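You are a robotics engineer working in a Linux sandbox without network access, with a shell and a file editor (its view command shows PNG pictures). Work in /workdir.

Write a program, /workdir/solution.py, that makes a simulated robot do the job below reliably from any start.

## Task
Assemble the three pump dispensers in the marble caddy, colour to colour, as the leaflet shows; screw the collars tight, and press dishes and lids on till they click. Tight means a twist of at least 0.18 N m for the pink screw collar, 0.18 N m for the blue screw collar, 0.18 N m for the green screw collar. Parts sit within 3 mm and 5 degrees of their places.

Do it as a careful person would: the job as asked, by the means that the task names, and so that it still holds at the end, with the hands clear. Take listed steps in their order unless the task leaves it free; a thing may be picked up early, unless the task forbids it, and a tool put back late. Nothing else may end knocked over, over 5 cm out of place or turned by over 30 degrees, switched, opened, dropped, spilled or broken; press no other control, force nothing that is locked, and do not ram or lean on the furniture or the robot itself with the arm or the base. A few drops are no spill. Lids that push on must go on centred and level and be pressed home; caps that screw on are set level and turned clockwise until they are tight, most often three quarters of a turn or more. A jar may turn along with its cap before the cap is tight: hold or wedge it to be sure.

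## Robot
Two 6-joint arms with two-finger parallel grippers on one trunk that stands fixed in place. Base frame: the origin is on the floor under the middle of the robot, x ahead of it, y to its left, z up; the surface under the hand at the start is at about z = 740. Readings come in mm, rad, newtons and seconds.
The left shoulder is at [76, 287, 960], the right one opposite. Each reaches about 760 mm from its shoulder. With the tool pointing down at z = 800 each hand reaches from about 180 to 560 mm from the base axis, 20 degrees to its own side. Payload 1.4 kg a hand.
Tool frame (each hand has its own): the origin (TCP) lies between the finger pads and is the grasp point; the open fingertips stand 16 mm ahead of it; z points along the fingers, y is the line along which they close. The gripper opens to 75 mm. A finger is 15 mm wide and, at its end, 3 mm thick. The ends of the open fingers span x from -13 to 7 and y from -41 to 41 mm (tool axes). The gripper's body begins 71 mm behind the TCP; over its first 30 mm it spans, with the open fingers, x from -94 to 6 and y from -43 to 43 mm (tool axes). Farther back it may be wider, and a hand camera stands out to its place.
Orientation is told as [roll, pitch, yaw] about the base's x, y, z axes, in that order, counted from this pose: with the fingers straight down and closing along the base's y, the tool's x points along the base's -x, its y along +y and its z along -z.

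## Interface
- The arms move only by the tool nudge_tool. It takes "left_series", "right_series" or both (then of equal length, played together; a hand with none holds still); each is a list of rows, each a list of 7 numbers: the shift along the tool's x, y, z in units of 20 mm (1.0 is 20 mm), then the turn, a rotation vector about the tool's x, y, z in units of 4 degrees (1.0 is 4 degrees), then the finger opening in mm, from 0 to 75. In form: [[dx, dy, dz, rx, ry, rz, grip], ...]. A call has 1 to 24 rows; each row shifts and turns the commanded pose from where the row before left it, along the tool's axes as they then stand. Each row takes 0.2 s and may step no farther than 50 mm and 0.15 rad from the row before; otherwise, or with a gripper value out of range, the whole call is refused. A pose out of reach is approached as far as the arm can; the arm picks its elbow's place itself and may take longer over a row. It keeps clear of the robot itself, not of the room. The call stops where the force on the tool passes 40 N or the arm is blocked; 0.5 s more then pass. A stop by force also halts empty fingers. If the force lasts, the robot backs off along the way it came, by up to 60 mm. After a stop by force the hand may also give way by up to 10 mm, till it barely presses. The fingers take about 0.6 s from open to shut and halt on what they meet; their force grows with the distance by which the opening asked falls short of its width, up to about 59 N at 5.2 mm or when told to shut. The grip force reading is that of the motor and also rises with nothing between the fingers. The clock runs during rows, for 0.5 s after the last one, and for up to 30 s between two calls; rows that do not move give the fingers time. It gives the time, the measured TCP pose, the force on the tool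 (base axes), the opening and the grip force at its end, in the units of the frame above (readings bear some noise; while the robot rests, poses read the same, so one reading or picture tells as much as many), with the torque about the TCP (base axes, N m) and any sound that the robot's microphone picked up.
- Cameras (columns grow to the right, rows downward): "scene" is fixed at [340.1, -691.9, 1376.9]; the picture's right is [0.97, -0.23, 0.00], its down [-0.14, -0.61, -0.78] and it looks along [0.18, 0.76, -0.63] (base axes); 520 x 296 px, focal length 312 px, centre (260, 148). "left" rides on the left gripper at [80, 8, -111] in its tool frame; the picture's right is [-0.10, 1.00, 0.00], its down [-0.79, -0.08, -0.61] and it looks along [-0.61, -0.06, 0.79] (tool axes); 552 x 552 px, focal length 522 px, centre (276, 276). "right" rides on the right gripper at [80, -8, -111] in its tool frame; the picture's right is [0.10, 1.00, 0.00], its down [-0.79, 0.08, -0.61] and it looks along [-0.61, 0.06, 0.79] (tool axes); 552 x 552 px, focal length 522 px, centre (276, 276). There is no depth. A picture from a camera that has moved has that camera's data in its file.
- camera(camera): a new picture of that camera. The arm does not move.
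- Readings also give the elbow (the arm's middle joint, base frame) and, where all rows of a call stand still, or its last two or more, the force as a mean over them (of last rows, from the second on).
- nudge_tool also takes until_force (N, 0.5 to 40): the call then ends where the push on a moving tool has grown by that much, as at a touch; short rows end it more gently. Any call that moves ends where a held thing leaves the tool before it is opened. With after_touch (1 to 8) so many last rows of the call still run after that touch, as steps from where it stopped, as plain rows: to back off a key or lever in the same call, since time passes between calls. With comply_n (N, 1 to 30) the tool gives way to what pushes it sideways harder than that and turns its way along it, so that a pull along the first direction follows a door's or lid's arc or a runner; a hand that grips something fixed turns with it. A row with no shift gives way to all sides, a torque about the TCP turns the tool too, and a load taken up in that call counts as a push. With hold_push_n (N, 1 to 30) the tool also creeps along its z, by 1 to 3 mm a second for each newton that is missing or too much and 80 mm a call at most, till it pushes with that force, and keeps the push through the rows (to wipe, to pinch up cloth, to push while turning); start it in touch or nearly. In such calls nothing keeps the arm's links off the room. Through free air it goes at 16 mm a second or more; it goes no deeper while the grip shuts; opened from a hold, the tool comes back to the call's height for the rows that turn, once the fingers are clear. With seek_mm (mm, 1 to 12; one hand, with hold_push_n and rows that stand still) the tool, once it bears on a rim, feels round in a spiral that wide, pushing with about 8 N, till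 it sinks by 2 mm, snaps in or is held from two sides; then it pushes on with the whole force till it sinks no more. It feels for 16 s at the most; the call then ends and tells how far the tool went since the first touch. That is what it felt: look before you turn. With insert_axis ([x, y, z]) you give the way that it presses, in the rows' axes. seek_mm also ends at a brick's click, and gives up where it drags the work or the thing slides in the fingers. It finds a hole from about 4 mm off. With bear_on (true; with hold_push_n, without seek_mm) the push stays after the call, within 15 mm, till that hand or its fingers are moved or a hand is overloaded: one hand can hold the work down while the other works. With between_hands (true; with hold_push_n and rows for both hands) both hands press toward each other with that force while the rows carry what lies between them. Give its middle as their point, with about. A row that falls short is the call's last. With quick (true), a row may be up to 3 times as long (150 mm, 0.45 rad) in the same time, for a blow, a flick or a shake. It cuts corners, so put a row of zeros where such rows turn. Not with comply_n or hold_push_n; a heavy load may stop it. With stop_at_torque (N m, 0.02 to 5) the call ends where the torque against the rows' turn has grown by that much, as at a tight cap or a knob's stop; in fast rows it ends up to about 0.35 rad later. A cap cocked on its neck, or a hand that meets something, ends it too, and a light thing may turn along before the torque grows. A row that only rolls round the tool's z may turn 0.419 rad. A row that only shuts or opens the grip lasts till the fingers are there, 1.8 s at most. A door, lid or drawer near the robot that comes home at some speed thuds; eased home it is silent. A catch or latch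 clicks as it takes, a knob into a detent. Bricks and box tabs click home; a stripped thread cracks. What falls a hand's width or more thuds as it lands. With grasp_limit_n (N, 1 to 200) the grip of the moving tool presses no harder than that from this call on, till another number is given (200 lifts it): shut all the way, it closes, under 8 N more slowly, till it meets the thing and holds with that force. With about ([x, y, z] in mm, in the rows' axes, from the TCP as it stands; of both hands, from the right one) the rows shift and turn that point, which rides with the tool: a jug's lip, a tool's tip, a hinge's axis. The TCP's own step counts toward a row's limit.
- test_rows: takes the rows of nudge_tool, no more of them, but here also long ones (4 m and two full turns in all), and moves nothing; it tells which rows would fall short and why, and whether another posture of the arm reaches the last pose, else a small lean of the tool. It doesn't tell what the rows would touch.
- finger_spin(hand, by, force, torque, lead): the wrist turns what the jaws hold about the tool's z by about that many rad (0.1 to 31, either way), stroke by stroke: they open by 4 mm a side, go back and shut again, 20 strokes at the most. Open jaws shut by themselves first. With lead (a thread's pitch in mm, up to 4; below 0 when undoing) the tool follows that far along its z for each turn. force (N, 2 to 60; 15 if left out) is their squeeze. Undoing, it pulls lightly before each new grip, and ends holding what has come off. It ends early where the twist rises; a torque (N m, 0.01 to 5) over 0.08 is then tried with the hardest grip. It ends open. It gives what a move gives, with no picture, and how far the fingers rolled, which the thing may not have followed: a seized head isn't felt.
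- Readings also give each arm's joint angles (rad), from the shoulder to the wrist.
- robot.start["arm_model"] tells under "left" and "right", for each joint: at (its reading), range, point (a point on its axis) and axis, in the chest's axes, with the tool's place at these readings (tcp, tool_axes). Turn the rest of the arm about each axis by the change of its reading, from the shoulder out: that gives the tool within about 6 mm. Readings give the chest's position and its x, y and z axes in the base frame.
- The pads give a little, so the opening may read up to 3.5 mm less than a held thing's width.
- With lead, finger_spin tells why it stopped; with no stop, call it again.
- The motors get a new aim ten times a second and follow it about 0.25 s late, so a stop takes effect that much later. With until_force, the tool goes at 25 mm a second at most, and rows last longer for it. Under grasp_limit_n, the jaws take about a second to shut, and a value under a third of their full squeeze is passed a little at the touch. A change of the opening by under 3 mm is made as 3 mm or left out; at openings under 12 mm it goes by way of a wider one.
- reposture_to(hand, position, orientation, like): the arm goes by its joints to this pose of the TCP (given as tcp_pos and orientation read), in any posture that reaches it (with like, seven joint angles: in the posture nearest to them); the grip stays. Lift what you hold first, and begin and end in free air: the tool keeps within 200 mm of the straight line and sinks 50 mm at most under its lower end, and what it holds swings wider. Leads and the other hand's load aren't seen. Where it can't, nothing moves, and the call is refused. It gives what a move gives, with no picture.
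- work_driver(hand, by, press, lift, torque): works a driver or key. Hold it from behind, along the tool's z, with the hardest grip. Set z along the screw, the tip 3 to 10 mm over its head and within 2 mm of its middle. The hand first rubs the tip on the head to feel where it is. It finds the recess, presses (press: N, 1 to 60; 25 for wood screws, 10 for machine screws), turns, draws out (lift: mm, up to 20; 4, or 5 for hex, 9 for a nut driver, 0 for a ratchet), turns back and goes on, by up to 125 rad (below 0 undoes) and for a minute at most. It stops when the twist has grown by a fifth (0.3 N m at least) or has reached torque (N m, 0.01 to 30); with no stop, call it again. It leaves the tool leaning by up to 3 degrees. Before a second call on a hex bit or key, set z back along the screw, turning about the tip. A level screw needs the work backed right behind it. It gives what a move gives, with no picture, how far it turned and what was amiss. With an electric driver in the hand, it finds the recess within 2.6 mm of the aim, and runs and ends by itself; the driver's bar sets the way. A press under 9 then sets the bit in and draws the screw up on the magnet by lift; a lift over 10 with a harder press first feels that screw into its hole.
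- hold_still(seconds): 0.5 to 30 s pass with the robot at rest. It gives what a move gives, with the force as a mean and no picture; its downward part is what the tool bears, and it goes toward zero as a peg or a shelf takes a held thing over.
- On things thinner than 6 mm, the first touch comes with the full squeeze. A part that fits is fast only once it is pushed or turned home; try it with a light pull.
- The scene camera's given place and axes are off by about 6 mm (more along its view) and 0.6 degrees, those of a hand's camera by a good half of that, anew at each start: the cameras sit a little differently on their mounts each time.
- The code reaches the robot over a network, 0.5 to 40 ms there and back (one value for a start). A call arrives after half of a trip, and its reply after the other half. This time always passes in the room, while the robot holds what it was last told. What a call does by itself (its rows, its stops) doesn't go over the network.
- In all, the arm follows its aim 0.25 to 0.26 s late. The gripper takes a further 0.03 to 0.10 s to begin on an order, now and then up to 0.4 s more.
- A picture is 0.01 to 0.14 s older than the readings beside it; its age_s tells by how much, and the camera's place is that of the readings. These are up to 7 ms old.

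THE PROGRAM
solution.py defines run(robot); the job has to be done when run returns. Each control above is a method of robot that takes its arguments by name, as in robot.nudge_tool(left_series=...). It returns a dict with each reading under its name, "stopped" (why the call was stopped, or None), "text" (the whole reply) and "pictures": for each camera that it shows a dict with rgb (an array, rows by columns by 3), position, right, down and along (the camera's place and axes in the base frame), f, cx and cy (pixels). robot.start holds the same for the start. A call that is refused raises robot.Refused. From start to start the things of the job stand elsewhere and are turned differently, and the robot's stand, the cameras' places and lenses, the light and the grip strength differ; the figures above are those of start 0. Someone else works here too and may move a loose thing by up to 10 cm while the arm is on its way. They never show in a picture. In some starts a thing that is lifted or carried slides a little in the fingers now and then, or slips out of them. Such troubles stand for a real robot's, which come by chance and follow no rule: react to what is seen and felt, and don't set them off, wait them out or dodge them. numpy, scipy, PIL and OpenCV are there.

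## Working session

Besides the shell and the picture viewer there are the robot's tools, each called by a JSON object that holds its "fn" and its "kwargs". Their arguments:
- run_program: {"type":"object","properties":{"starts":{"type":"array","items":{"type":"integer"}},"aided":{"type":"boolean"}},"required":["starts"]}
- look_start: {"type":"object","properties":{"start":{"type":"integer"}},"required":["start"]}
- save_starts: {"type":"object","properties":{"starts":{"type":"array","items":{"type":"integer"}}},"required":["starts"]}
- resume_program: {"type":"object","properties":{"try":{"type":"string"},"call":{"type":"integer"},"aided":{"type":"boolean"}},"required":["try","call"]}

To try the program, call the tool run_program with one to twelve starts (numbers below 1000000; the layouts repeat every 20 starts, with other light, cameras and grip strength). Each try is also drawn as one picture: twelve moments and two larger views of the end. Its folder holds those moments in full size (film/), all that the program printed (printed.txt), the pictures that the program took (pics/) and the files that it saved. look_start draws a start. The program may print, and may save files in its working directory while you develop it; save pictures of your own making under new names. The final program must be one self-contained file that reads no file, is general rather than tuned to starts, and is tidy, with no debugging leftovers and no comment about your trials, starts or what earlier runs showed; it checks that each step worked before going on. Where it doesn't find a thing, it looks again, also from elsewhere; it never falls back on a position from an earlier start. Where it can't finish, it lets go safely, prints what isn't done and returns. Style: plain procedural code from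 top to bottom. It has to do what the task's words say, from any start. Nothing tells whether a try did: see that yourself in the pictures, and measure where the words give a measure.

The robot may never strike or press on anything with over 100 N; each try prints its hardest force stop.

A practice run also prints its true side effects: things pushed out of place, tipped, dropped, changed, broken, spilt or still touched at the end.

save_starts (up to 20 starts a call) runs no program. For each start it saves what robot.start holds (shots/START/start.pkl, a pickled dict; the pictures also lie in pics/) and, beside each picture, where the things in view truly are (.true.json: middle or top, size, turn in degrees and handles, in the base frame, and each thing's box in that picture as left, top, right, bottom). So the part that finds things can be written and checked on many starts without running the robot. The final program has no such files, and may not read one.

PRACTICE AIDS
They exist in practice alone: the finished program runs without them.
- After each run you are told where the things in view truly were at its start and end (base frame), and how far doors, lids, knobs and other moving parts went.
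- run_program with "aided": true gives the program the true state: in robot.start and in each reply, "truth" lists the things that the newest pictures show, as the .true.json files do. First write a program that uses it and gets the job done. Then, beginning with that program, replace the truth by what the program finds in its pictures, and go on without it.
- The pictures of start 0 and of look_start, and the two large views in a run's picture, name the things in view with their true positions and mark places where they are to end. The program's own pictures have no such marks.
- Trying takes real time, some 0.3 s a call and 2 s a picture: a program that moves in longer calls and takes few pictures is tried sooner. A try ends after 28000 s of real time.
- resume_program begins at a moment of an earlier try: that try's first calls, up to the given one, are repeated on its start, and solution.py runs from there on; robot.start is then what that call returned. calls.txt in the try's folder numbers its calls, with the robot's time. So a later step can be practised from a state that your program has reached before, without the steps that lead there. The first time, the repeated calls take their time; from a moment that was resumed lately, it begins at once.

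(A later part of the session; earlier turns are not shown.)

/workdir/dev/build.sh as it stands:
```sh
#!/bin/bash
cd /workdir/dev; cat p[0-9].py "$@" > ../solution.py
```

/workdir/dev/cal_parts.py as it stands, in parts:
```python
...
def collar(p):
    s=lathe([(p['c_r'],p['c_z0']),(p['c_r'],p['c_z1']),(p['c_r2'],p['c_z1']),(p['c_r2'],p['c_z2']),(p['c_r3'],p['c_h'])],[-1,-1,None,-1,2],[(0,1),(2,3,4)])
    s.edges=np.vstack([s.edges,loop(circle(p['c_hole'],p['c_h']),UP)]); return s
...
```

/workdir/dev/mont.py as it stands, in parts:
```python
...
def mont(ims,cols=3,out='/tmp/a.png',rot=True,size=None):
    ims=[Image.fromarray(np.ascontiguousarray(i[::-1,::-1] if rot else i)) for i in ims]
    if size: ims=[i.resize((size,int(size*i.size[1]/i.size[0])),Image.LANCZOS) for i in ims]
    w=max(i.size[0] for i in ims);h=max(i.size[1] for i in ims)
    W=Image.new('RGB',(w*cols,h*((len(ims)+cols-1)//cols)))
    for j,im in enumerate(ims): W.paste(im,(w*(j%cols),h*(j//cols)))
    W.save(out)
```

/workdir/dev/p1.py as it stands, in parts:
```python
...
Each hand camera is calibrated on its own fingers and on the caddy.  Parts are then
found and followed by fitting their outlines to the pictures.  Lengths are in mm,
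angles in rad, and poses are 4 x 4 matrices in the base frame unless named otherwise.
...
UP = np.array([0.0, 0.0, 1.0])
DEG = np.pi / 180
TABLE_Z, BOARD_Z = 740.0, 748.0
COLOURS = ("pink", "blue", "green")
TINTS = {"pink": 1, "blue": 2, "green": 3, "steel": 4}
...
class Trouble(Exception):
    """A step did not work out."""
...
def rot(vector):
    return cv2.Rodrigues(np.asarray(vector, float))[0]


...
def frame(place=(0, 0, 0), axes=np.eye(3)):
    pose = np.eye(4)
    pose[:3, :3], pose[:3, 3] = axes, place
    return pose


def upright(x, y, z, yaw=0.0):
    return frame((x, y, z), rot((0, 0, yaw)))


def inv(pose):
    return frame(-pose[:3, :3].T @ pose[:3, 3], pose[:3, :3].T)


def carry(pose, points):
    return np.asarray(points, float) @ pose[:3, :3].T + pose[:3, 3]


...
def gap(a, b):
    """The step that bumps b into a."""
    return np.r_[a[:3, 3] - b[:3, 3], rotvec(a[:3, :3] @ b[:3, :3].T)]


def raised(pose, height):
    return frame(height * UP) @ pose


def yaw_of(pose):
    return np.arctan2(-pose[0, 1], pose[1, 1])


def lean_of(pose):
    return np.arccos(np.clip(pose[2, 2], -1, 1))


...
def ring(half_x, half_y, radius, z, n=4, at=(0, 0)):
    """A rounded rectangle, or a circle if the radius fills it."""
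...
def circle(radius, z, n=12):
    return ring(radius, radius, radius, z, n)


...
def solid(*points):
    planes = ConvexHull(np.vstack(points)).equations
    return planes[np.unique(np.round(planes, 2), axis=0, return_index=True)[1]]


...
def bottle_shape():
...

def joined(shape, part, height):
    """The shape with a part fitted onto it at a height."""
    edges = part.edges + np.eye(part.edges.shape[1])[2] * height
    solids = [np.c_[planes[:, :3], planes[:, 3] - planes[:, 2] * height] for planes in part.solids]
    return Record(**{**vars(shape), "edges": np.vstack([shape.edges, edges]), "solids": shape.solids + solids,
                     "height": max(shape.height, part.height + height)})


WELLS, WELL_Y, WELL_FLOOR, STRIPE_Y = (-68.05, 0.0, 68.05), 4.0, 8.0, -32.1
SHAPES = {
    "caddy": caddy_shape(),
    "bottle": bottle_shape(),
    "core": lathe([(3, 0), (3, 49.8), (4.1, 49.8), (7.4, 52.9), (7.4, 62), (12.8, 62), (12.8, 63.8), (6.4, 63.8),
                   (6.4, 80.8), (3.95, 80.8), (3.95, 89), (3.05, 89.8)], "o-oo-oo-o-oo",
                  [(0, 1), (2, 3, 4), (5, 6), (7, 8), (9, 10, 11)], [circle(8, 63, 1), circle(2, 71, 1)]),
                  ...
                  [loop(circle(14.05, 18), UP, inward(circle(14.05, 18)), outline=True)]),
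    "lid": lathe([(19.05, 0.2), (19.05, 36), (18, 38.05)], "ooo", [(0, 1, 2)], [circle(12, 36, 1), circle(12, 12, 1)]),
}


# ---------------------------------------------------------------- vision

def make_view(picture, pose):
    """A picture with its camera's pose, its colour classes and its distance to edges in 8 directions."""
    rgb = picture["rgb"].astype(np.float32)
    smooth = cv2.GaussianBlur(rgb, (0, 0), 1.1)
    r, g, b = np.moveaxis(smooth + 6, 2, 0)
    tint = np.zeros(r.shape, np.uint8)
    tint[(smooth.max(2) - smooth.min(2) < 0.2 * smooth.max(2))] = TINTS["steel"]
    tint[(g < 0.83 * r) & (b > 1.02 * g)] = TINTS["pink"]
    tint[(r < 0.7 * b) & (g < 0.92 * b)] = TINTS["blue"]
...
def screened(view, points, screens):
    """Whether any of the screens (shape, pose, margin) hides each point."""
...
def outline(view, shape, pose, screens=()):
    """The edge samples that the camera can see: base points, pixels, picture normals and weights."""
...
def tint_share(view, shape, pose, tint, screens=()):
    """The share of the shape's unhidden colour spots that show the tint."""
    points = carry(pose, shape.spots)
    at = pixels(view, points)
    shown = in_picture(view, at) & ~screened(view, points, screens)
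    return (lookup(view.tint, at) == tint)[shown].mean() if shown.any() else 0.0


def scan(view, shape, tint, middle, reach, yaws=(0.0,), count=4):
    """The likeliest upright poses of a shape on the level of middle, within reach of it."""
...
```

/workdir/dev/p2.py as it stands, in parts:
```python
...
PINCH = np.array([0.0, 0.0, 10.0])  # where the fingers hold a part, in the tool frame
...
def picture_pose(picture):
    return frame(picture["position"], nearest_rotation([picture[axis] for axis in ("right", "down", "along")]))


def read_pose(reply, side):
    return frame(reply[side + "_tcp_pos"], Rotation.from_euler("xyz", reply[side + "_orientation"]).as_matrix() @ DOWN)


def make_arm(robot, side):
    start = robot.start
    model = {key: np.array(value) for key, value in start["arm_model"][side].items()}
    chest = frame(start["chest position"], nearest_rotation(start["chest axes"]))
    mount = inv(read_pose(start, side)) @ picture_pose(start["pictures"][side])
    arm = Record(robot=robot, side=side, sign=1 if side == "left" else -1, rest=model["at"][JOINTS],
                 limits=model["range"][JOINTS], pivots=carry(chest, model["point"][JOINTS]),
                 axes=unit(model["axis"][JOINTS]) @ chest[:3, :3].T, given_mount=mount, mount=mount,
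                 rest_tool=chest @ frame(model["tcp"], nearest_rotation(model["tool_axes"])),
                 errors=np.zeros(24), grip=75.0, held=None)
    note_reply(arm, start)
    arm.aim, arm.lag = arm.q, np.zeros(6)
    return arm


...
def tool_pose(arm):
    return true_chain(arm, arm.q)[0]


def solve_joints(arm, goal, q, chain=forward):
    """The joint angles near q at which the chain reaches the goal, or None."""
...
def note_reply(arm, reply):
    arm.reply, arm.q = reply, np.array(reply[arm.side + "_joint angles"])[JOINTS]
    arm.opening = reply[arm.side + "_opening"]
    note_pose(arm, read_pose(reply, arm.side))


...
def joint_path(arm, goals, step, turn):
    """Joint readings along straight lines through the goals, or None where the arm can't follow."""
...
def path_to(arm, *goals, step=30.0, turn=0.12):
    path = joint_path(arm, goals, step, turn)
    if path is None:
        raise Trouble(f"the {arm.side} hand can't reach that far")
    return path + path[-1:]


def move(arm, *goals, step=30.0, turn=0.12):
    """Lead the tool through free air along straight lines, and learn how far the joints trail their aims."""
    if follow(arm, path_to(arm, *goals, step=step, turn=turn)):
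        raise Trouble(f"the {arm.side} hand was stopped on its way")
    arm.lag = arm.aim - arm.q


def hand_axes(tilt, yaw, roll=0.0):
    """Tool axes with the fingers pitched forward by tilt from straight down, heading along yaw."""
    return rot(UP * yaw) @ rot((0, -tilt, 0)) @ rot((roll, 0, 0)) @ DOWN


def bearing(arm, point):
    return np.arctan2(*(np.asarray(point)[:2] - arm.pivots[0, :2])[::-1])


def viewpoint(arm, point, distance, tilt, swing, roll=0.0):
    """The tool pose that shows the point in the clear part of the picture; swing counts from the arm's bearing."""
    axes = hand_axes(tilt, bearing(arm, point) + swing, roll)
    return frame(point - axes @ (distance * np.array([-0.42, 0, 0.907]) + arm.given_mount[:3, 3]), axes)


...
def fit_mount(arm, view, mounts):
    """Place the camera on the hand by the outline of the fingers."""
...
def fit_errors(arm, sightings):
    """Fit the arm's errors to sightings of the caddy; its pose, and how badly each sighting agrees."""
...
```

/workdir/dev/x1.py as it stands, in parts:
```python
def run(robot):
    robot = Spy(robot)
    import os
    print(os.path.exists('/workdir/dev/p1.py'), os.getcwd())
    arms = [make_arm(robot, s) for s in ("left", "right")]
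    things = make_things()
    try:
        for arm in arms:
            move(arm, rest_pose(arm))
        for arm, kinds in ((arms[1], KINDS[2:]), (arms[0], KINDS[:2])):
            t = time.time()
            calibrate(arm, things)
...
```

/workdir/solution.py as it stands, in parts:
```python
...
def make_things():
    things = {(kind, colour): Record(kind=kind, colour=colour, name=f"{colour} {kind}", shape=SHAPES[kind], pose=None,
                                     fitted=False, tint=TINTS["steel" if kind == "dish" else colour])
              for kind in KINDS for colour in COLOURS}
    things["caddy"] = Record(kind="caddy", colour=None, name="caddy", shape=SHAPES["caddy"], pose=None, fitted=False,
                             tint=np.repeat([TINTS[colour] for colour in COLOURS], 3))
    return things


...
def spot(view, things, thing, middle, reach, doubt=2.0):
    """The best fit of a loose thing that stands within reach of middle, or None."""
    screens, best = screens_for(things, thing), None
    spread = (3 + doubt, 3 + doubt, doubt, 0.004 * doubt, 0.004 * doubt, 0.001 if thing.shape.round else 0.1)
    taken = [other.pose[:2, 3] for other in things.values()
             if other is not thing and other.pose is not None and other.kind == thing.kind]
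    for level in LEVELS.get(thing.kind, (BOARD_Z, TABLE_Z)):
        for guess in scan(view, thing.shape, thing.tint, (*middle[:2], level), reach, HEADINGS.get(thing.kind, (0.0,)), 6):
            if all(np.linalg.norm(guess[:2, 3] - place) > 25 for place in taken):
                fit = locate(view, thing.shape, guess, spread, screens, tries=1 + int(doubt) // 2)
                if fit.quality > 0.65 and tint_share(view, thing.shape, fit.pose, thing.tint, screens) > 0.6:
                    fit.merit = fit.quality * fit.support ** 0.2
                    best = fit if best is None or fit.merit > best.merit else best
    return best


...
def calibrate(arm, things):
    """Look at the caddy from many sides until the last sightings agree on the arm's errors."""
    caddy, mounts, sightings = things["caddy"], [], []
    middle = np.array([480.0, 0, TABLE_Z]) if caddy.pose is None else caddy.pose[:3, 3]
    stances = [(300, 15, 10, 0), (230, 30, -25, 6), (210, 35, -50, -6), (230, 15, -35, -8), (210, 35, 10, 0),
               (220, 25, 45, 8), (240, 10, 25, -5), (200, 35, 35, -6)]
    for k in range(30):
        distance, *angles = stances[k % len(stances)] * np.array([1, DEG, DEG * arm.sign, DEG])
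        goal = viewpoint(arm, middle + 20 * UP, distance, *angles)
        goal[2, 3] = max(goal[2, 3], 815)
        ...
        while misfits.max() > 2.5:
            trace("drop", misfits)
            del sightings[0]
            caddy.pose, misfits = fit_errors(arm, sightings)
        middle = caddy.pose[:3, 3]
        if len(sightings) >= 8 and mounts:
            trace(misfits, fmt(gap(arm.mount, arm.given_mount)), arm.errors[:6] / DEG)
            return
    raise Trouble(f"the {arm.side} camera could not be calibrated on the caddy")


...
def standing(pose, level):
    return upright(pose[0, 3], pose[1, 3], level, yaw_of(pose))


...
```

```bash
cd /workdir && mkdir -p dev/old && cp dev/p[0-9].py dev/harness.py dev/old/ && ./py - <<'E'
p=open('dev/p1.py').read()
p=p.replace('''def joined(shape, part, height):
    """The shape with a part fitted onto it at a height."""
    edges = part.edges + np.eye(part.edges.shape[1])[2] * height
    solids = [np.c_[planes[:, :3], planes[:, 3] - planes[:, 2] * height] for planes in part.solids]
    return Record(**{**vars(shape), "edges": np.vstack([shape.edges, edges]), "solids": shape.solids + solids,
                     "height": max(shape.height, part.height + height)})
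''','''def joined(shape, part, place):
    """The shape with a part fitted onto it at a place."""
    edges = np.c_[part.edges[:, :3] + place, part.edges[:, 3:]]
    solids = [np.c_[planes[:, :3], planes[:, 3] - planes[:, :3] @ place] for planes in part.solids]
    return Record(**{**vars(shape), "edges": np.vstack([shape.edges, edges]), "solids": shape.solids + solids,
                     "height": max(shape.height, part.height + place[2])})
''')
p=p.replace('''def lean_of(pose):''','''def standing(pose):
    return upright(*pose[:3, 3], yaw_of(pose))


def lean_of(pose):''')
open('dev/p1.py','w').write(p)
p=open('dev/p2.py').read()
p=p.replace('''errors=np.zeros(24), grip=75.0, held=None)''','''errors=np.zeros(24), grip=75.0, held=None, heard="")''')
p=p.replace('''    arm.opening = reply[arm.side + "_opening"]
''','''    arm.opening, arm.heard = reply[arm.side + "_opening"], arm.heard + str(reply.get("heard") or "")
''')
p=p.replace('''            arm.aim, arm.lag = arm.q, np.zeros(6)
            break''','''            arm.aim = arm.q
            break''')
open('dev/p2.py','w').write(p)
E
cat > dev/p3.py <<'E'

# ---------------------------------------------------------------- finding things
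# A thing is loose, held, or seated on its base; once it is fitted for good, its shape
# becomes part of its bottle's and it has no pose of its own.

KINDS = ("bottle", "core", "collar", "dish", "lid")
LEVELS = {"caddy": (TABLE_Z,), "core": (BOARD_Z + 2,)}
HEADINGS = {"caddy": np.arange(-130, -49, 4) * DEG, "bottle": np.arange(0, 90, 15) * DEG}


def make_thing(kind, colour, tint):
    return Record(kind=kind, colour=colour, name=f"{colour} {kind}".strip(), shape=SHAPES[kind], tint=tint,
                  side="left" if kind in KINDS[:2] else "right", pose=None, seated=False, fitted=False)


def make_things():
    things = {(kind, colour): make_thing(kind, colour, TINTS["steel" if kind == "dish" else colour])
              for kind in KINDS for colour in COLOURS}
    things["caddy"] = make_thing("caddy", "", np.repeat([TINTS[colour] for colour in COLOURS], 3))
    things["rail"] = make_thing("rail", "", None)
    return things


def base_of(things, thing):
    return things["caddy"] if thing.kind == "bottle" else things["bottle", thing.colour]


def home_of(thing):
    """Where the thing belongs, in its base's frame."""
    x, y = (WELLS[COLOURS.index(thing.colour)], WELL_Y) if thing.kind == "bottle" else (0, 0)
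    return np.array([x, y, PARTS[thing.kind].home])


def seat_of(things, thing):
    return base_of(things, thing).pose @ frame(home_of(thing))


def offset_of(things, thing):
    """How far the thing is beside its seat, how far above it, and how much it leans on it."""
    pose = inv(seat_of(things, thing)) @ thing.pose
    return np.linalg.norm(pose[:2, 3]), pose[2, 3], lean_of(pose)


def others(things, *spared):
    return [other for other in things.values() if other.pose is not None and not any(other is thing for thing in spared)]


def screens_for(things, thing):
    return [(other.shape, other.pose, 0.3) for other in others(things, thing)]


def sight(view, things, thing, shift, lean, tinted=False):
    """Update the thing's pose if the view shows it where it is expected, give or take shift and lean."""
    screens = screens_for(things, thing)
    spread = (shift, shift, shift, lean, lean, 0.001 if thing.shape.round else 0.01 * (1 + shift))
    fit = locate(view, thing.shape, thing.pose, spread, screens)
    if fit.quality < 0.6 or tinted and tint_share(view, thing.shape, fit.pose, thing.tint, screens) < 0.5:
        return False
    thing.pose = fit.pose
    return True


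def spot(view, things, thing, middle, reach, doubt=2.0):
    """The best fit of a loose thing that stands within reach of middle, or None."""
    screens, best = screens_for(things, thing), None
    spread = (3 + doubt, 3 + doubt, doubt, 0.004 * doubt, 0.004 * doubt, 0.001 if thing.shape.round else 0.1)
    taken = [other.pose[:2, 3] for other in others(things, thing) if other.kind == thing.kind]
    for level in LEVELS.get(thing.kind, (BOARD_Z, TABLE_Z)):
        for guess in scan(view, thing.shape, thing.tint, (*middle[:2], level), reach, HEADINGS.get(thing.kind, (0.0,)), 6):
            if all(np.linalg.norm(guess[:2, 3] - place) > 25 for place in taken):
                fit = locate(view, thing.shape, guess, spread, screens, tries=1 + int(doubt) // 2)
                if fit.quality > 0.65 and tint_share(view, thing.shape, fit.pose, thing.tint, screens) > 0.6:
                    fit.merit = fit.quality * fit.support ** 0.2
                    best = fit if best is None or fit.merit > best.merit else best
    return best


def rest_pose(arm):
    return frame((290, arm.sign * 330, 990), hand_axes(10 * DEG, 0))


def calibrate(arm, things):
    """Look at the caddy from many sides until the last sightings agree on the arm's errors."""
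    note_reply(arm, arm.robot.hold_still(seconds=1.0))
    picture = arm.robot.camera(camera=arm.side)["pictures"][arm.side]
    arm.given_mount = arm.mount = inv(read_pose(arm.reply, arm.side)) @ picture_pose(picture)
    caddy, mounts, sightings = things["caddy"], [], []
    middle = np.array([480.0, 0, TABLE_Z]) if caddy.pose is None else caddy.pose[:3, 3]
    stances = [(300, 15, 10, 0), (230, 30, -25, 6), (210, 35, -50, -6), (230, 15, -35, -8), (210, 35, 10, 0),
               (220, 25, 45, 8), (240, 10, 25, -5), (200, 35, 35, -6)]
    for k in range(32):
        distance, *angles = stances[k % len(stances)] * np.array([1, DEG, DEG * arm.sign, DEG])
        goal = viewpoint(arm, middle + 20 * UP, distance, *angles)
        goal[2, 3] = max(goal[2, 3], 815)
        if joint_path(arm, [goal], 30, 0.12) is None:
            continue
        move(arm, goal)
        view = look(arm)
        fit_mount(arm, view, mounts)
        doubt = 8.0 if len(sightings) < 3 else 3.0
        fit = None if caddy.pose is None else locate(view, caddy.shape, caddy.pose, doubt * np.repeat([1.2, 0.004], 3), tries=5)
        if fit is None or fit.quality < 0.65:
            fit = spot(view, things, caddy, middle, 160, doubt)
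        if fit is None:
            continue
        sightings.append(Record(q=arm.q, seen=inv(view.pose) @ fit.pose, doubt=fit.doubt))
        caddy.pose, misfits = fit_errors(arm, sightings)
        while misfits.max() > 2.5:
            del sightings[0]
            caddy.pose, misfits = fit_errors(arm, sightings)
        middle = caddy.pose[:3, 3]
        if len(sightings) >= 8 and mounts:
            move(arm, raised(tool_pose(arm), 100))
            return
    raise Trouble(f"the {arm.side} camera could not be calibrated on the caddy")


def views_around(arm, things, middle):
    """Views of the table about a point, from one side after another."""
    for x, y, swing in ((0, 0, 0), (-20, 110, -10), (0, 60, 30), (0, -40, -30), (60, 30, -10), (-60, 30, 10),
                        (0, -130, 0), (-90, -80, -15), (90, -80, 15)):
        point = np.array([middle[0] + x, middle[1] + arm.sign * y, BOARD_Z + 20])
        goal = viewpoint(arm, point, 340, (10 + max(0, np.linalg.norm((point - arm.pivots[0])[:2]) - 480) / 8) * DEG, swing * DEG)
        if joint_path(arm, overhead(arm, things, goal), 30, 0.12) is not None:
            travel(arm, things, goal)
            yield look(arm), point


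def survey(arm, things, middle, needed=()):
    """Find the loose parts on the arm's side afresh.  Those not needed now stay where they were last seen."""
    loose = [things[kind, colour] for kind in KINDS for colour in COLOURS]
    loose = [thing for thing in loose if thing.side == arm.side and not thing.seated]
    before = [thing.pose for thing in loose]
    for view, point in views_around(arm, things, middle):
        for thing in loose:
            thing.pose = None if any(thing.pose is pose for pose in before) else thing.pose
        for thing in loose:
            fit = spot(view, things, thing, point, 200) if thing.pose is None else None
            thing.pose = fit.pose if fit else thing.pose
        if all(thing.pose is not None for thing in loose):
            break
    for thing, pose in zip(loose, before):
        if thing.pose is None and not any(thing is other for other in needed):
            thing.pose = pose
    places = np.array([thing.pose[:2, 3] for thing in loose if thing.kind == "core" and thing.pose is not None])
    if len(places) == 3:
        along = np.linalg.svd(places - places.mean(0))[2][0]
        things["rail"].pose = upright(*places.mean(0), BOARD_Z, np.arctan2(along[1], along[0]))


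def find_caddy(arm, things):
    """Find the caddy, with what stands in it, after it has been moved."""
    caddy = things["caddy"]
    bottles = [things["bottle", colour] for colour in COLOURS if things["bottle", colour].seated]
    whole = Record(**vars(caddy))
    for bottle in bottles:
        whole.shape = joined(whole.shape, bottle.shape, home_of(bottle))
    for view, point in views_around(arm, things, caddy.pose[:3, 3]):
        held = {} if arm.held is None else {"held": Record(**{**vars(arm.held), "pose": tool_pose(arm) @ arm.hold})}
        fit = spot(view, held, whole, point, 160, 3.0)
        if fit:
            for thing in others(things):
                thing.pose = fit.pose @ inv(caddy.pose) @ thing.pose if thing.seated else thing.pose
            caddy.pose = fit.pose
            return
    raise Trouble("the caddy can't be found")
E
./py - <<'E'
p=open('/workdir/dev/p1.py').read()
p=p.replace('''    "bottle": bottle_shape(),
''','''    "rail": Record(solids=[solid(ring(115, 14, 1, 0), ring(115, 14, 1, 36))], height=36.0),
    "bottle": bottle_shape(),
''')
p=p.replace('''circle(12, 12, 1)]),
}
''','''circle(12, 12, 1)]),
}

# Per kind: the height on the part at which it is gripped and its width there; its height over
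# its base's foot when it first meets the base, when it comes to rest on it, and when it is home;
# how far off the middle it may be as it meets the base; and the push (N) that takes it home.
PARTS = {
    "bottle": Record(grip=56.0, width=48.2, meets=26.0, rests=WELL_FLOOR, home=WELL_FLOOR, slack=1.5, push=5),
    "core": Record(grip=76.0, width=12.8, meets=82.0, rests=20.0, home=20.0, slack=2.5, push=4),
    "collar": Record(grip=11.5, width=37.5, meets=92.0, rests=79.7, home=72.3, slack=1.3, push=4),
    "dish": Record(grip=14.0, width=29.6, meets=109.8, rests=102.7, home=101.6, slack=1.0, push=14),
    "lid": Record(grip=24.0, width=38.1, meets=119.6, rests=87.2, home=86.0, slack=1.5, push=17),
}
''')
open('/workdir/dev/p1.py','w').write(p)
E
cat > dev/p4.py <<'E'

# ---------------------------------------------------------------- planning

def grasp_pose(thing, pose, tilt, yaw):
    axes = hand_axes(tilt, yaw)
    return frame(carry(pose, PARTS[thing.kind].grip * UP) - axes @ PINCH, axes)


def hand_points(opening):
    """Points on the fingers, the gripper's body and the camera, in the tool frame, each with a radius."""
    finger = np.array([(0, 1.5, 13, 3), (-15, 1.5, 2, 2), (3, 4, -10, 4), (-30, 2, -14, 2), (-3, 9, -37, 9), (-55, 4, -45, 5)])
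    fingers = [finger * (1, side, 1, 1) + (0, side * opening / 2, 0, 0) for side in (-1, 1)]
    body = [(x, y, -91, 20) for x in (-14, -44, -74) for y in (-40, 0, 40)]
    return np.vstack([*fingers, body, [(45, 0, -120, 12), (83, 0, -115, 22)]])


def distances(obstacles, points):
    """How far, at least, each point is from the table and the obstacles."""
    least = points[:, 2] - TABLE_Z
    for other in obstacles:
        local = carry(inv(other.pose), points)
        for planes in other.shape.solids:
            least = np.minimum(least, (local @ planes[:, :3].T + planes[:, 3]).max(1))
    return least


def stance_cost(arm, obstacles, thing, pose, tool):
    """How cramped the hand is at a tool pose, and how much of the part at pose is hidden from its camera."""
    hand = hand_points(PARTS[thing.kind].width + 12)
    room = (distances(obstacles, carry(tool, hand[:, :3])) - hand[:, 3]).min()
    eye = Record(pose=tool @ arm.mount, screens=[])
    axis = carry(pose, np.linspace(0.3, 1, 5)[:, None] * thing.shape.height * UP)
    screens = [(other.shape, other.pose, 8.0) for other in obstacles]
    return np.inf if room < 3 else 30 / min(room, 20) + 4 * screened(eye, axis, screens).mean()


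def reach_cost(arm, tools):
    """How near to its limits the arm comes at these tool poses."""
    q, worst = np.array([arm.sign * -bearing(arm, tools[0][:3, 3]), 0.8, 1.3, 0.5, 1.57, 0]), 0.0
    for tool in tools:
        q = solve_joints(arm, tool, q)
        if q is None:
            return np.inf
        spare = min((q - arm.limits[:, 0]).min(), (arm.limits[:, 1] - q).min(), q[2] - 0.4, 2.65 - q[2])
        if spare < 0.08:
            return np.inf
        worst = max(worst, 0.5 / spare)
    return worst


def headings(arm, thing, pose):
    """The tool yaws at which the thing at pose can be held."""
    middle = bearing(arm, pose[:3, 3])
    if thing.shape.round:
        return middle + np.arange(-90, 91, 15) * DEG
    nearest = middle + (yaw_of(pose) - middle + np.pi / 4) % (np.pi / 2) - np.pi / 4
    return nearest + np.array([-90, 0, 90]) * DEG


def safe_height(things, held):
    """The level that clears all that stands on the table."""
    return 15 + max(BOARD_Z + 92, *(other.pose[2, 3] + other.shape.height for other in others(things, held)))


def best_heading(arm, things, thing, pose, tilt, base=None, swing=0.0):
    """The cost and the tool yaw of the best way to hold the thing at pose with this tilt and to swing about that yaw."""
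    lift, options = max(safe_height(things, thing) - pose[2, 3], 40) + 8, []
    obstacles = others(things, thing, base)
    for yaw in headings(arm, thing, pose):
        tools = [grasp_pose(thing, pose, tilt, turned) for turned in np.unique([yaw - swing, yaw, yaw + swing])]
        cost = max(stance_cost(arm, obstacles, thing, pose, tool) for tool in tools)
        if cost < np.inf:
            cost += reach_cost(arm, tools + [raised(grasp_pose(thing, pose, tilt, yaw), lift)])
        options.append((cost + abs(yaw - bearing(arm, pose[:3, 3])), yaw))
    return min(options)


def plan_grasp(arm, things, thing, start, end, base=None, swing=0.0):
    """The tilt and the yaws for taking the thing from start to end, or None."""
    options = []
    for tilt in np.arange(15, 66, 5) * DEG:
        place_cost, place_yaw = best_heading(arm, things, thing, end, tilt, base, swing)
        if place_cost < np.inf and all(4 * tilt + place_cost < option.cost for option in options):
            pick_cost, pick_yaw = (0, place_yaw) if start is None else best_heading(arm, things, thing, start, tilt)
            if pick_cost < np.inf:
                options.append(Record(cost=pick_cost + place_cost + 4 * tilt, tilt=tilt, swing=swing,
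                                      pick_yaw=pick_yaw, place_yaw=place_yaw))
    return min(options, key=lambda option: option.cost, default=None)


def overhead(arm, things, goal):
    """The way up, over and down to the goal on which the hand and what it holds pass over everything."""
    hand, way = hand_points(arm.opening), []
    for pose in (tool_pose(arm), goal):
        lowest = (carry(pose, hand[:, :3])[:, 2] - hand[:, 3]).min()
        if arm.held is not None:
            lowest = min(lowest, carry(pose @ arm.hold, [circle(arm.held.shape.radius, 0, 2)])[..., 2].min())
        way += [raised(pose, max(0, safe_height(things, arm.held) - lowest))] * 2
    return way + [goal]


def travel(arm, things, goal):
    move(arm, *overhead(arm, things, goal))
E
cat > dev/p5.py <<'E'

# ---------------------------------------------------------------- handling

GRIP_FORCE = 40
TWIST = 0.25                        # N m at which a collar counts as tight


def set_grip(arm, opening):
    arm.grip = opening
    follow(arm, [arm.q] * 3, grasp_limit_n=GRIP_FORCE)


def holds(arm, thing):
    return -5 < arm.opening - PARTS[thing.kind].width < 3


def grip(arm, thing):
    set_grip(arm, 0)
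    if not holds(arm, thing):
        set_grip(arm, PARTS[thing.kind].width + 16)
        raise Trouble(f"the fingers missed the {thing.name}")
    arm.held, arm.hold = thing, inv(tool_pose(arm)) @ thing.pose


def let_go(arm):
    set_grip(arm, PARTS[arm.held.kind].width + 13)
    arm.held = None


def check_hold(arm, view, things):
    """See how the held part sits in the fingers now."""
    thing, tool = arm.held, tool_pose(arm)
    thing.pose = tool @ arm.hold
    if not holds(arm, thing) or not (sight(view, things, thing, 2, 0.03) or sight(view, things, thing, 6, 0.15)):
        raise Trouble(f"the {thing.name} is not in the fingers as it should be")
    arm.hold = inv(tool) @ thing.pose


def pick(arm, things, thing, plan):
    """Close in on a loose part, looking again at every step, then grip and lift it."""
    arm.grip = min(PARTS[thing.kind].width + 22, 75)
    travel(arm, things, raised(grasp_pose(thing, thing.pose, plan.tilt, plan.pick_yaw), 50))
    for height, lift in ((20, 0), (0, 0), (0, 12), (0, 12), (0, 12)):
        thing.pose = standing(thing.pose)
        if not sight(look(arm), things, thing, 4 if height else 2, 0.01, tinted=True):
            raise Trouble(f"the {thing.name} is not where it was")
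        yaw = min(headings(arm, thing, thing.pose), key=lambda heading: abs(heading - plan.pick_yaw))
        goal = grasp_pose(thing, thing.pose, plan.tilt, yaw)
        if np.linalg.norm(gap(goal, tool_pose(arm))[:3]) < 2.2:
            break
        move(arm, *[raised(goal, level) for level in (lift, height) if level >= height], step=5)
    thing.origin = standing(thing.pose)
    grip(arm, thing)
    check_hold(arm, look(arm), things)
    move(arm, raised(tool_pose(arm), 45), step=6)
    check_hold(arm, look(arm), things)


def placing_tool(arm, place, yaw):
    """The tool pose, heading about along yaw, that puts the held part at a place."""
    turn = yaw - yaw_of(place @ inv(arm.hold))
    turn = turn if arm.held.shape.round else np.round(turn / (np.pi / 2)) * np.pi / 2
    return place @ upright(0, 0, 0, turn) @ inv(arm.hold)


def put_down(arm, things, place, yaw):
    """Set the held part down on the table and draw the hand away."""
    thing, goal = arm.held, placing_tool(arm, place, yaw)
    travel(arm, things, raised(goal, 45))
    move(arm, raised(goal, 8), step=4)
    path = path_to(arm, goal, step=3)
    follow(arm, path + path[-1:] * 3, [2] * len(path) + [0] * 3)
    thing.pose = place
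    let_go(arm)
    move(arm, raised(tool_pose(arm), 50), step=8)


def stand_off(arm, things, tool, point):
    """A pose at a safe height behind the tool pose from which the camera sees the point."""
    tool = overhead(arm, things, tool)[-2]
    for distance in range(30, 200, 20):
        pose = frame(-distance * rot(UP * yaw_of(tool))[:, 0]) @ tool
        x, y, z = carry(inv(pose @ arm.mount), point)
        if y > -0.38 * z:
            break
    return pose


def measure(arm, things, lean):
    """Look at the held part and its base; how far the part is from its seat."""
    view, thing = look(arm), arm.held
    check_hold(arm, view, things)
    base = base_of(things, thing)
    if not (sight(view, things, base, 1.5, lean) or sight(view, things, base, 4, 0.02)):
        raise Trouble(f"the {base.name} can't be seen under the {thing.name}")
    return offset_of(things, thing)


def bring(arm, things, yaw):
    """Carry the held part over its base, which is first looked at from a safe height."""
    thing, base = arm.held, base_of(things, arm.held)
    for _ in range(3):
        point = carry(base.pose, (*home_of(thing)[:2], min(base.shape.height, 60)))
        travel(arm, things, stand_off(arm, things, placing_tool(arm, seat_of(things, thing), yaw), point))
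        view = look(arm)
        check_hold(arm, view, things)
        base.pose = standing(base.pose)
        if sight(view, things, base, 4, 0.01, tinted=True):
            part = PARTS[thing.kind]
            travel(arm, things, raised(placing_tool(arm, seat_of(things, thing), yaw), part.meets - part.home + 26))
            return
        find_caddy(arm, things)
    raise Trouble(f"the {base.name} can't be made out")


def lower(arm, things, yaw, height, push):
    """Lower the held part to a height over its seat and press there for a moment."""
    path = path_to(arm, raised(placing_tool(arm, seat_of(things, arm.held), yaw), height), step=3.5)
    ramp = list(np.linspace(0, push, int(push // 2.5) + 2)[1:]) if push else []
    pushes = [0] * (len(path) - 1) + ramp + ramp[::-1] + [0, 0]
    follow(arm, path + path[-1:] * (len(pushes) - len(path)), pushes)


def set_on(arm, things, yaw):
    """Bring the held part to rest on its base.  The joints stick, so it is lined up by repeating the same descent."""
    thing, part = arm.held, PARTS[arm.held.kind]
    over, rest = part.meets - part.home, part.rests - part.home
    bring(arm, things, yaw)
    misses = 0
    for _ in range(14):
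        tool = placing_tool(arm, seat_of(things, thing), yaw)
        move(arm, raised(tool, over + 26), raised(tool, over + 7), step=4)
        aside, height, lean = measure(arm, things, 0.005)
        if aside > part.slack * (1 + 0.15 * misses):
            misses += 1
            continue
        if over - rest > 25:
            lower(arm, things, yaw, over - 12, 0)
            if measure(arm, things, 0.02)[1] > over - 4:
                continue
        for push in (3, 6):
            lower(arm, things, yaw, rest, push)
            aside, height, lean = measure(arm, things, 0.02)
            if height < rest + 1.8:
                thing.seated = True
                return
    raise Trouble(f"the {thing.name} does not go on")


def inspect(arm, things, thing):
    """Look at a part that stands free on its base; how far it is from its seat."""
    view, base = look(arm), base_of(things, thing)
    relative = inv(base.pose) @ thing.pose
    if not (sight(view, things, base, 2, 0.02) or sight(view, things, base, 5, 0.03)):
        raise Trouble(f"the {base.name} can't be seen")
    thing.pose = base.pose @ upright(*home_of(thing)[:2], max(relative[2, 3], home_of(thing)[2]), yaw_of(relative))
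    if not (sight(view, things, thing, 1.5, 0.02) or sight(view, things, thing, 4, 0.06)):
        raise Trouble(f"the {thing.name} can't be seen on the {base.name}")
    return offset_of(things, thing)


def gripping_pose(things, thing, tilt, yaw):
    """The tool pose for gripping a seated part, which may stand higher than home."""
    return grasp_pose(thing, raised(standing(seat_of(things, thing)), offset_of(things, thing)[1]), tilt, yaw)


def reach_for(arm, things, thing, tilt, yaw):
    """Bring the open fingers round a seated part."""
    arm.grip = PARTS[thing.kind].width + 13
    if np.linalg.norm(gap(gripping_pose(things, thing, tilt, yaw), tool_pose(arm))[:3]) > 20:
        travel(arm, things, raised(gripping_pose(things, thing, tilt, yaw), 35))
        inspect(arm, things, thing)
        move(arm, gripping_pose(things, thing, tilt, yaw), step=5)


def screw(arm, things, collar, plan):
    """Turn the collar clockwise, stroke by stroke, till it has twice resisted the twist down on the bottle."""
    yaws = plan.place_yaw + np.linspace(plan.swing, -plan.swing, round(2 * plan.swing / (3.4 * DEG)) + 1)
    reach_for(arm, things, collar, plan.tilt, yaws[0])
    resisted = 0
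    for _ in range(round(1300 * DEG / (2 * plan.swing))):
        move(arm, gripping_pose(things, collar, plan.tilt, yaws[0]))
        height = inspect(arm, things, collar)[1]
        if resisted == 2 and height < 1.5:
            return
        if np.linalg.norm(gap(gripping_pose(things, collar, plan.tilt, yaws[0]), tool_pose(arm))[:3]) > 3:
            move(arm, gripping_pose(things, collar, plan.tilt, yaws[0]), step=4)
        grip(arm, collar)
        path = path_to(arm, *[gripping_pose(things, collar, plan.tilt, yaw) for yaw in yaws[1:]])
        stop = follow(arm, path + path[-1:], [PARTS["collar"].push] * (len(path) - 1) + [0, 0], stop_at_torque=TWIST)
        resisted = resisted + 1 if stop and "torque" in stop else 0
        let_go(arm)
        if resisted > 2:
            break
    raise Trouble(f"the {collar.name} does not screw down")


def press(arm, things, thing, plan):
    """Push a seated part home; a dish or a lid has to click."""
    if arm.held is None:
        reach_for(arm, things, thing, plan.tilt, plan.place_yaw)
        grip(arm, thing)
        measure(arm, things, 0.02)
        lower(arm, things, plan.place_yaw, 0, PARTS[thing.kind].push)
    if thing.kind in ("dish", "lid"):
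        for extra in (0, 4, 8):
            if "snap" not in arm.heard:
                lower(arm, things, plan.place_yaw, 0, PARTS[thing.kind].push + extra)
        thing.clicked = "snap" in arm.heard
    let_go(arm)
E
cat > dev/p6.py <<'E'

# ---------------------------------------------------------------- the job

def plan_fitting(arm, things, thing):
    """How this arm can fit the part, or None."""
    start, base = None if thing.seated else thing.pose, base_of(things, thing)
    for swing in (30 * DEG, 15 * DEG) if thing.kind == "collar" else (0.0,):
        plan = plan_grasp(arm, things, thing, start, seat_of(things, thing), base, swing)
        if plan:
            return plan
    return None


def fit_once(arm, things, thing):
    """One attempt to take the part from where it is to its home."""
    if thing.pose is None:
        raise Trouble(f"the {thing.name} has not been found")
    if arm.held is None:
        thing.plan = plan_fitting(arm, things, thing)
    plan = thing.plan
    if plan is None:
        raise Trouble(f"no way to hold the {thing.name}")
    if not thing.seated:
        if arm.held is None:
            pick(arm, things, thing, plan)
        arm.heard = ""
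        set_on(arm, things, plan.place_yaw)
    if thing.kind == "collar":
        if arm.held is not None:
            let_go(arm)
        screw(arm, things, thing, plan)
    else:
        press(arm, things, thing, plan)
    move(arm, raised(tool_pose(arm), 22), step=6)
    aside, height, lean = inspect(arm, things, thing)
    if aside > 2.5 or height > 2 or lean > 4 * DEG or thing.kind in ("dish", "lid") and not thing.clicked:
        raise Trouble(f"the {thing.name} is not home")


def recover(arm, things, thing):
    """After a failed attempt: draw back, and find the part again unless it is still in the hand or on its seat."""
    if arm.held is not None and (thing.seated or not holds(arm, thing)):
        let_go(arm)
    move(arm, overhead(arm, things, tool_pose(arm))[0], step=8)
    if arm.held is None and not thing.seated:
        survey(arm, things, (440, arm.sign * 270) if thing.pose is None else thing.pose[:2, 3], [thing])


def fit(arms, things, thing):
    """Fit one part, starting over where a step fails."""
    for _ in range(5):
        arm = arms[thing.side]
        try:
            fit_once(arm, things, thing)
        except Trouble as trouble:
            print(f"{trouble}; trying again")
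            recover(arm, things, thing)
            continue
        thing.fitted = True
        if thing.kind != "bottle":
            bottle = base_of(things, thing)
            bottle.shape, thing.pose = joined(bottle.shape, thing.shape, home_of(thing)), None
        return
    raise Trouble(f"the {thing.name} could not be fitted")


def prepare(robot):
    arms, things = {side: make_arm(robot, side) for side in ("right", "left")}, make_things()
    for arm in arms.values():
        move(arm, rest_pose(arm))
    for arm in arms.values():
        calibrate(arm, things)
        survey(arm, things, (440, arm.sign * 270))
        travel(arm, things, rest_pose(arm))
    return arms, things


def run(robot):
    arms, things = prepare(robot)
    for kind in KINDS:
        for colour in COLOURS[::-1] if kind in KINDS[:2] else COLOURS:
            fit(arms, things, things[kind, colour])
        if kind in ("core", "lid"):
            arm = arms[things[kind, colour].side]
            travel(arm, things, rest_pose(arm))
E
cat > dev/harness.py <<'E'


# ---------------------------------------------------------------- dev harness
import pickle, time, sys, traceback, builtins
np.set_printoptions(precision=2, suppress=True, linewidth=170)
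LOG, FITS, TRUTH = [], [], {}
DEV = Record(view=None, rgb=None, marks=[], n=0, arms=None, things=None, depth=0, file=open('trace.txt', 'w'), quiet=False)
def fmt(d):
    return "[" + " ".join(f"{v:.1f}" for v in d[:3]) + " | " + " ".join(f"{v / DEG:.1f}" for v in d[3:]) + "]"
def trace(*a):
    builtins.print(*a, file=DEV.file, flush=True)
def print(*a):
    builtins.print(*a); trace('>>>', *a)
class Spy:
    def __init__(s, robot):
        s.robot, s.start, s.Refused, s.n = robot, robot.start, robot.Refused, 0
    def __getattr__(s, name):
        def call(**kw):
            rep = getattr(s.robot, name)(**kw)
            s.n += 1; rep['n'] = s.n
            for t in rep.get('truth') or []:
                TRUTH[t['name']] = t
            if rep.get('stopped') or rep.get('heard'):
                trace(f"  !{s.n}", rep.get('stopped'), rep.get('heard'))
            lean_rep = dict(rep)
            if rep.get('pictures'):
                lean_rep['pictures'] = {k: {**p, 'rgb': None} for k, p in rep['pictures'].items()}
                DEV.rgb_new = list(rep['pictures'].values())[0]['rgb']
                cv2.imwrite(f"raw{s.n:04d}.png", DEV.rgb_new[:, :, ::-1], [cv2.IMWRITE_PNG_COMPRESSION, 1])
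            LOG.append((name, kw, lean_rep))
            return rep
        return call
_locate, _look, _sight, _measure, _inspect, _fit, _spot, _plan_fitting, _grip, _calibrate, _run, _follow = locate, look, sight, measure, inspect, fit, spot, plan_fitting, grip, calibrate, run, follow
def flush():
    if DEV.view is not None and DEV.marks:
        im = cv2.resize(DEV.rgb, None, fx=2, fy=2, interpolation=cv2.INTER_CUBIC)
        for at, col in DEV.marks:
            for p in at:
                cv2.circle(im, tuple(np.round(((p + 0.5) * 2 - 0.5) * 8).astype(int)), 7, col, -1, cv2.LINE_AA, 3)
        cv2.imwrite(f"ov{DEV.n:04d}.jpg", im[:830][::-1, ::-1, ::-1], [cv2.IMWRITE_JPEG_QUALITY, 80])
    DEV.marks = []
def look(arm):
    flush()
    v = _look(arm)
    DEV.view, DEV.rgb, DEV.n = v, DEV.rgb_new, arm.robot.n
    trace(f" #{DEV.n} t={arm.reply['clock']:.0f} tool {tool_pose(arm)[:3, 3]} open {arm.opening}")
    return v
def locate(view, shape, prior, spread, screens=(), tries=3):
    f = DEV.last = _locate(view, shape, prior, spread, screens, tries)
    DEV.marks.append((outline(view, shape, f.pose, screens)[1], (255, 255, 0) if f.quality > 0.6 else (255, 0, 0)))
    FITS.append((DEV.n, shape, view.pose, prior, spread, list(view.screens) + list(screens), f.pose, f.quality))
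    return f
def sight(view, things, thing, shift, lean, tinted=False):
    prior = thing.pose; ok = _sight(view, things, thing, shift, lean, tinted); f = DEV.last
    share = tint_share(view, thing.shape, f.pose, thing.tint, screens_for(things, thing))
    trace("    ", thing.name, 'ok' if ok else 'FAIL', f"q {f.quality:.2f} n {f.support:.0f} tint {share:.2f}", fmt(gap(f.pose, prior)))
    return ok
def spot(view, things, thing, middle, reach, doubt=2.0):
    t = time.process_time(); f = _spot(view, things, thing, middle, reach, doubt)
    trace("     spot", thing.name, f and (round(f.quality, 2), round(f.support), f.pose[:3, 3], round(yaw_of(f.pose) / DEG)), f"{time.process_time() - t:.1f}s")
    return f
def truth(thing):
    for name, t in TRUTH.items():
        if thing.kind in name and (thing.kind == 'dish' or thing.colour in name) and 'board' not in name:
            return t['centre'], t['yaw'], t['tilt']
def off(things, thing):
    seat = seat_of(things, thing)
    return fmt(np.r_[thing.pose[:3, 3] - seat[:3, 3], np.cross(seat[:3, 2], thing.pose[:3, 2])[:2], 0 if thing.shape.round else (yaw_of(thing.pose) - yaw_of(seat) + np.pi / 4) % (np.pi / 2) - np.pi / 4])
def measure(arm, things, lean):
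    r = _measure(arm, things, lean); trace('  OFF', off(things, arm.held), 'truth', truth(arm.held), truth(base_of(things, arm.held))); return r
def inspect(arm, things, thing):
    r = _inspect(arm, things, thing); trace('  INSPECT', off(things, thing), 'truth', truth(thing), truth(base_of(things, thing))); return r
def plan_fitting(arm, things, thing):
    p = _plan_fitting(arm, things, thing); trace('PLAN', arm.side, thing.name, p and {k: round(float(v) / (1 if k == 'cost' else DEG), 1) for k, v in vars(p).items()}); return p
def grip(arm, thing):
    before = inv(tool_pose(arm)) @ thing.pose
    try: _grip(arm, thing)
    finally: trace('  grip', arm.opening, arm.reply[arm.side + '_grip_force'], 'part in tool', carry(before, PARTS[thing.kind].grip * UP) - PINCH)
def follow(arm, path, push=0.0, **options):
    r = _follow(arm, path, push, **options)
    if np.max(push) > 0:
        trace(f'  push {np.max(push)} rows {len(path)} F', arm.reply[arm.side + '_wrist_force'], 'T', arm.reply[arm.side + '_ft_torque'], f"yaw {yaw_of(tool_pose(arm)) / DEG:.0f}")
    return r
def calibrate(arm, things):
    _calibrate(arm, things); trace('CALIBRATED', arm.side, fmt(gap(arm.mount, arm.given_mount)), arm.errors[:6] / DEG, things['caddy'].pose[:3, 3], yaw_of(things['caddy'].pose) / DEG, truth(things['caddy']))
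def fit(arms, things, thing):
    if thing.fitted: return
    checkpoint(thing.kind + '_' + thing.colour, arms, things)
    return _fit(arms, things, thing)
def checkpoint(name, arms, things):
    n = arms['left'].robot.n
    pickle.dump(({s: {k: v for k, v in vars(a).items() if k != 'robot'} for s, a in arms.items()}, things, n), open(name + '.ck', 'wb')); trace('CHECKPOINT', name, n)
def restore(robot, path):
    A, things, robot.n = pickle.load(open('/workdir/runs/' + path + '.ck', 'rb'))
    return {s: Record(robot=robot, **a) for s, a in A.items()}, things
RESUME = None
def run(robot):
    global prepare
    robot = Spy(robot)
    if RESUME:
        prepare = lambda robot: restore(robot, RESUME)
    try:
        _run(robot)
    except Exception:
        print(traceback.format_exc()[-900:])
    finally:
        flush(); pickle.dump(LOG, open('log.pkl', 'wb')); pickle.dump(FITS, open('fits.pkl', 'wb'))
        print('cpu', round(time.process_time()), 'calls', robot.n)
E
cat > dev/ov.py <<'E'
import sys,glob; from mont import mont; from PIL import Image; import numpy as np
run=glob.glob('/workdir/runs/'+sys.argv[1]+'*')[0]; ns=sys.argv[2].split(',')
def get(n):
    if n[0]=='r':
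        return np.array(Image.fromarray(np.array(Image.open(f'{run}/raw{int(n[1:]):04d}.png'))[:415][::-1,::-1]).resize((1104,830),Image.BICUBIC))
    return np.array(Image.open(f'{run}/ov{int(n):04d}.jpg'))
mont([get(n) for n in ns],cols=min(len(ns),2 if len(ns)<=4 else 3),rot=False,size=int(sys.argv[3]) if len(sys.argv)>3 else (640 if len(ns)<=4 else 480))
E
dev/build.sh harness.py; cd /tmp && /workdir/py -c "
import sys; sys.path.insert(0,'/workdir'); import solution"; df -h /workdir | tail -1; du -sh /workdir/runs
```

```text
/dev/vda        252G  2.1G   80G   3% /
640M	/workdir/runs
```

{"fn": "run_program", "kwargs": {"starts": [0], "aided": true}}

```text
start 0: the program ran to its end; ended at 301 s after 179 calls; force stops 0; side effects: pump bottle pink is still touched; picture: runs/017_start0/film.png
truly, at the start (base frame, mm): marble dispenser caddy middle [483.0, 40.0, 753.0], turned -90.0 degrees; pink square bottle middle [493.0, 342.0, 789.0], turned -108.0 degrees; pink pump core middle [365.0, 306.0, 795.0], turned -108.0 degrees; blue square bottle middle [469.0, 271.0, 789.0], turned -108.0 degrees; green square bottle middle [517.0, 414.0, 789.0], turned -108.0 degrees; pink screw collar middle [367.0, -167.0, 758.0], turned -93.0 degrees; steel pump dish middle [445.0, -171.0, 757.0], turned -93.0 degrees; pink dust lid middle [514.0, -325.0, 767.0], turned -93.0 degrees; blue screw collar middle [363.0, -242.0, 758.0], turned -93.0 degrees; steel pump dish middle [440.0, -246.0, 757.0], turned -93.0 degrees; blue dust lid middle [522.0, -175.0, 767.0], turned -93.0 degrees; green screw collar middle [358.0, -317.0, 758.0], turned -93.0 degrees; steel pump dish middle [436.0, -321.0, 757.0], turned -93.0 degrees; green dust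 lid middle [518.0, -250.0, 767.0], turned -93.0 degrees; right pump dispenser parts board middle [440.0, -246.0, 744.0], turned -93.0 degrees; left pump dispenser parts board middle [445.0, 358.0, 762.0], turned -108.0 degrees
truly, at the end (base frame, mm): marble dispenser caddy middle [483.0, 40.0, 753.0], turned -90.0 degrees; pink square bottle middle [393.0, 90.0, 924.0], turned -122.0 degrees; blue square bottle middle [487.0, 40.0, 789.0], turned 180.0 degrees; green square bottle middle [487.0, -28.0, 789.0], turned -90.0 degrees; pink screw collar middle [367.0, -167.0, 758.0], turned -93.0 degrees; steel pump dish middle [445.0, -171.0, 757.0], turned -93.0 degrees; pink dust lid middle [514.0, -325.0, 767.0], turned -93.0 degrees; blue screw collar middle [363.0, -242.0, 758.0], turned -93.0 degrees; steel pump dish middle [440.0, -246.0, 757.0], turned -93.0 degrees; blue dust lid middle [522.0, -175.0, 767.0], turned -93.0 degrees; green screw collar middle [358.0, -317.0, 758.0], turned -93.0 degrees; steel pump dish middle [436.0, -321.0, 757.0], turned -93.0 degrees; green dust lid middle [518.0, -250.0, 767.0], turned -93.0 degrees; right pump dispenser parts board middle [440.0, -246.0, 744.0], turned -93.0 degrees; left pump dispenser parts board middle [445.0, 358.0, 762.0], turned -108.0 degrees
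the caddy can't be made out; trying again
the caddy can't be made out; trying again
the caddy can't be made out; trying again
the caddy can't be made out; trying again
the caddy can't be made out; trying again
Traceback (most recent call last):
  File "solution.py", line 1289, in run
    _run(robot)
    ~~~~^^^^^^^
  File "solution.py", line 1183, in run
    fit(arms, things, things[kind, colour])
    ~~~^^^^^^^^^^^^^^^^^^^^^^^^^^^^^^^^^^^^
  File "solution.py", line 1275, in fit
    return _fit(arms, things, thing)
  File "solution.py", line 1165, in fit
    raise Trouble(f"the {thing.name} could not be fitted")
<run_path>.Trouble: the pink bottle could not be fitted

cpu 56 calls 179
```

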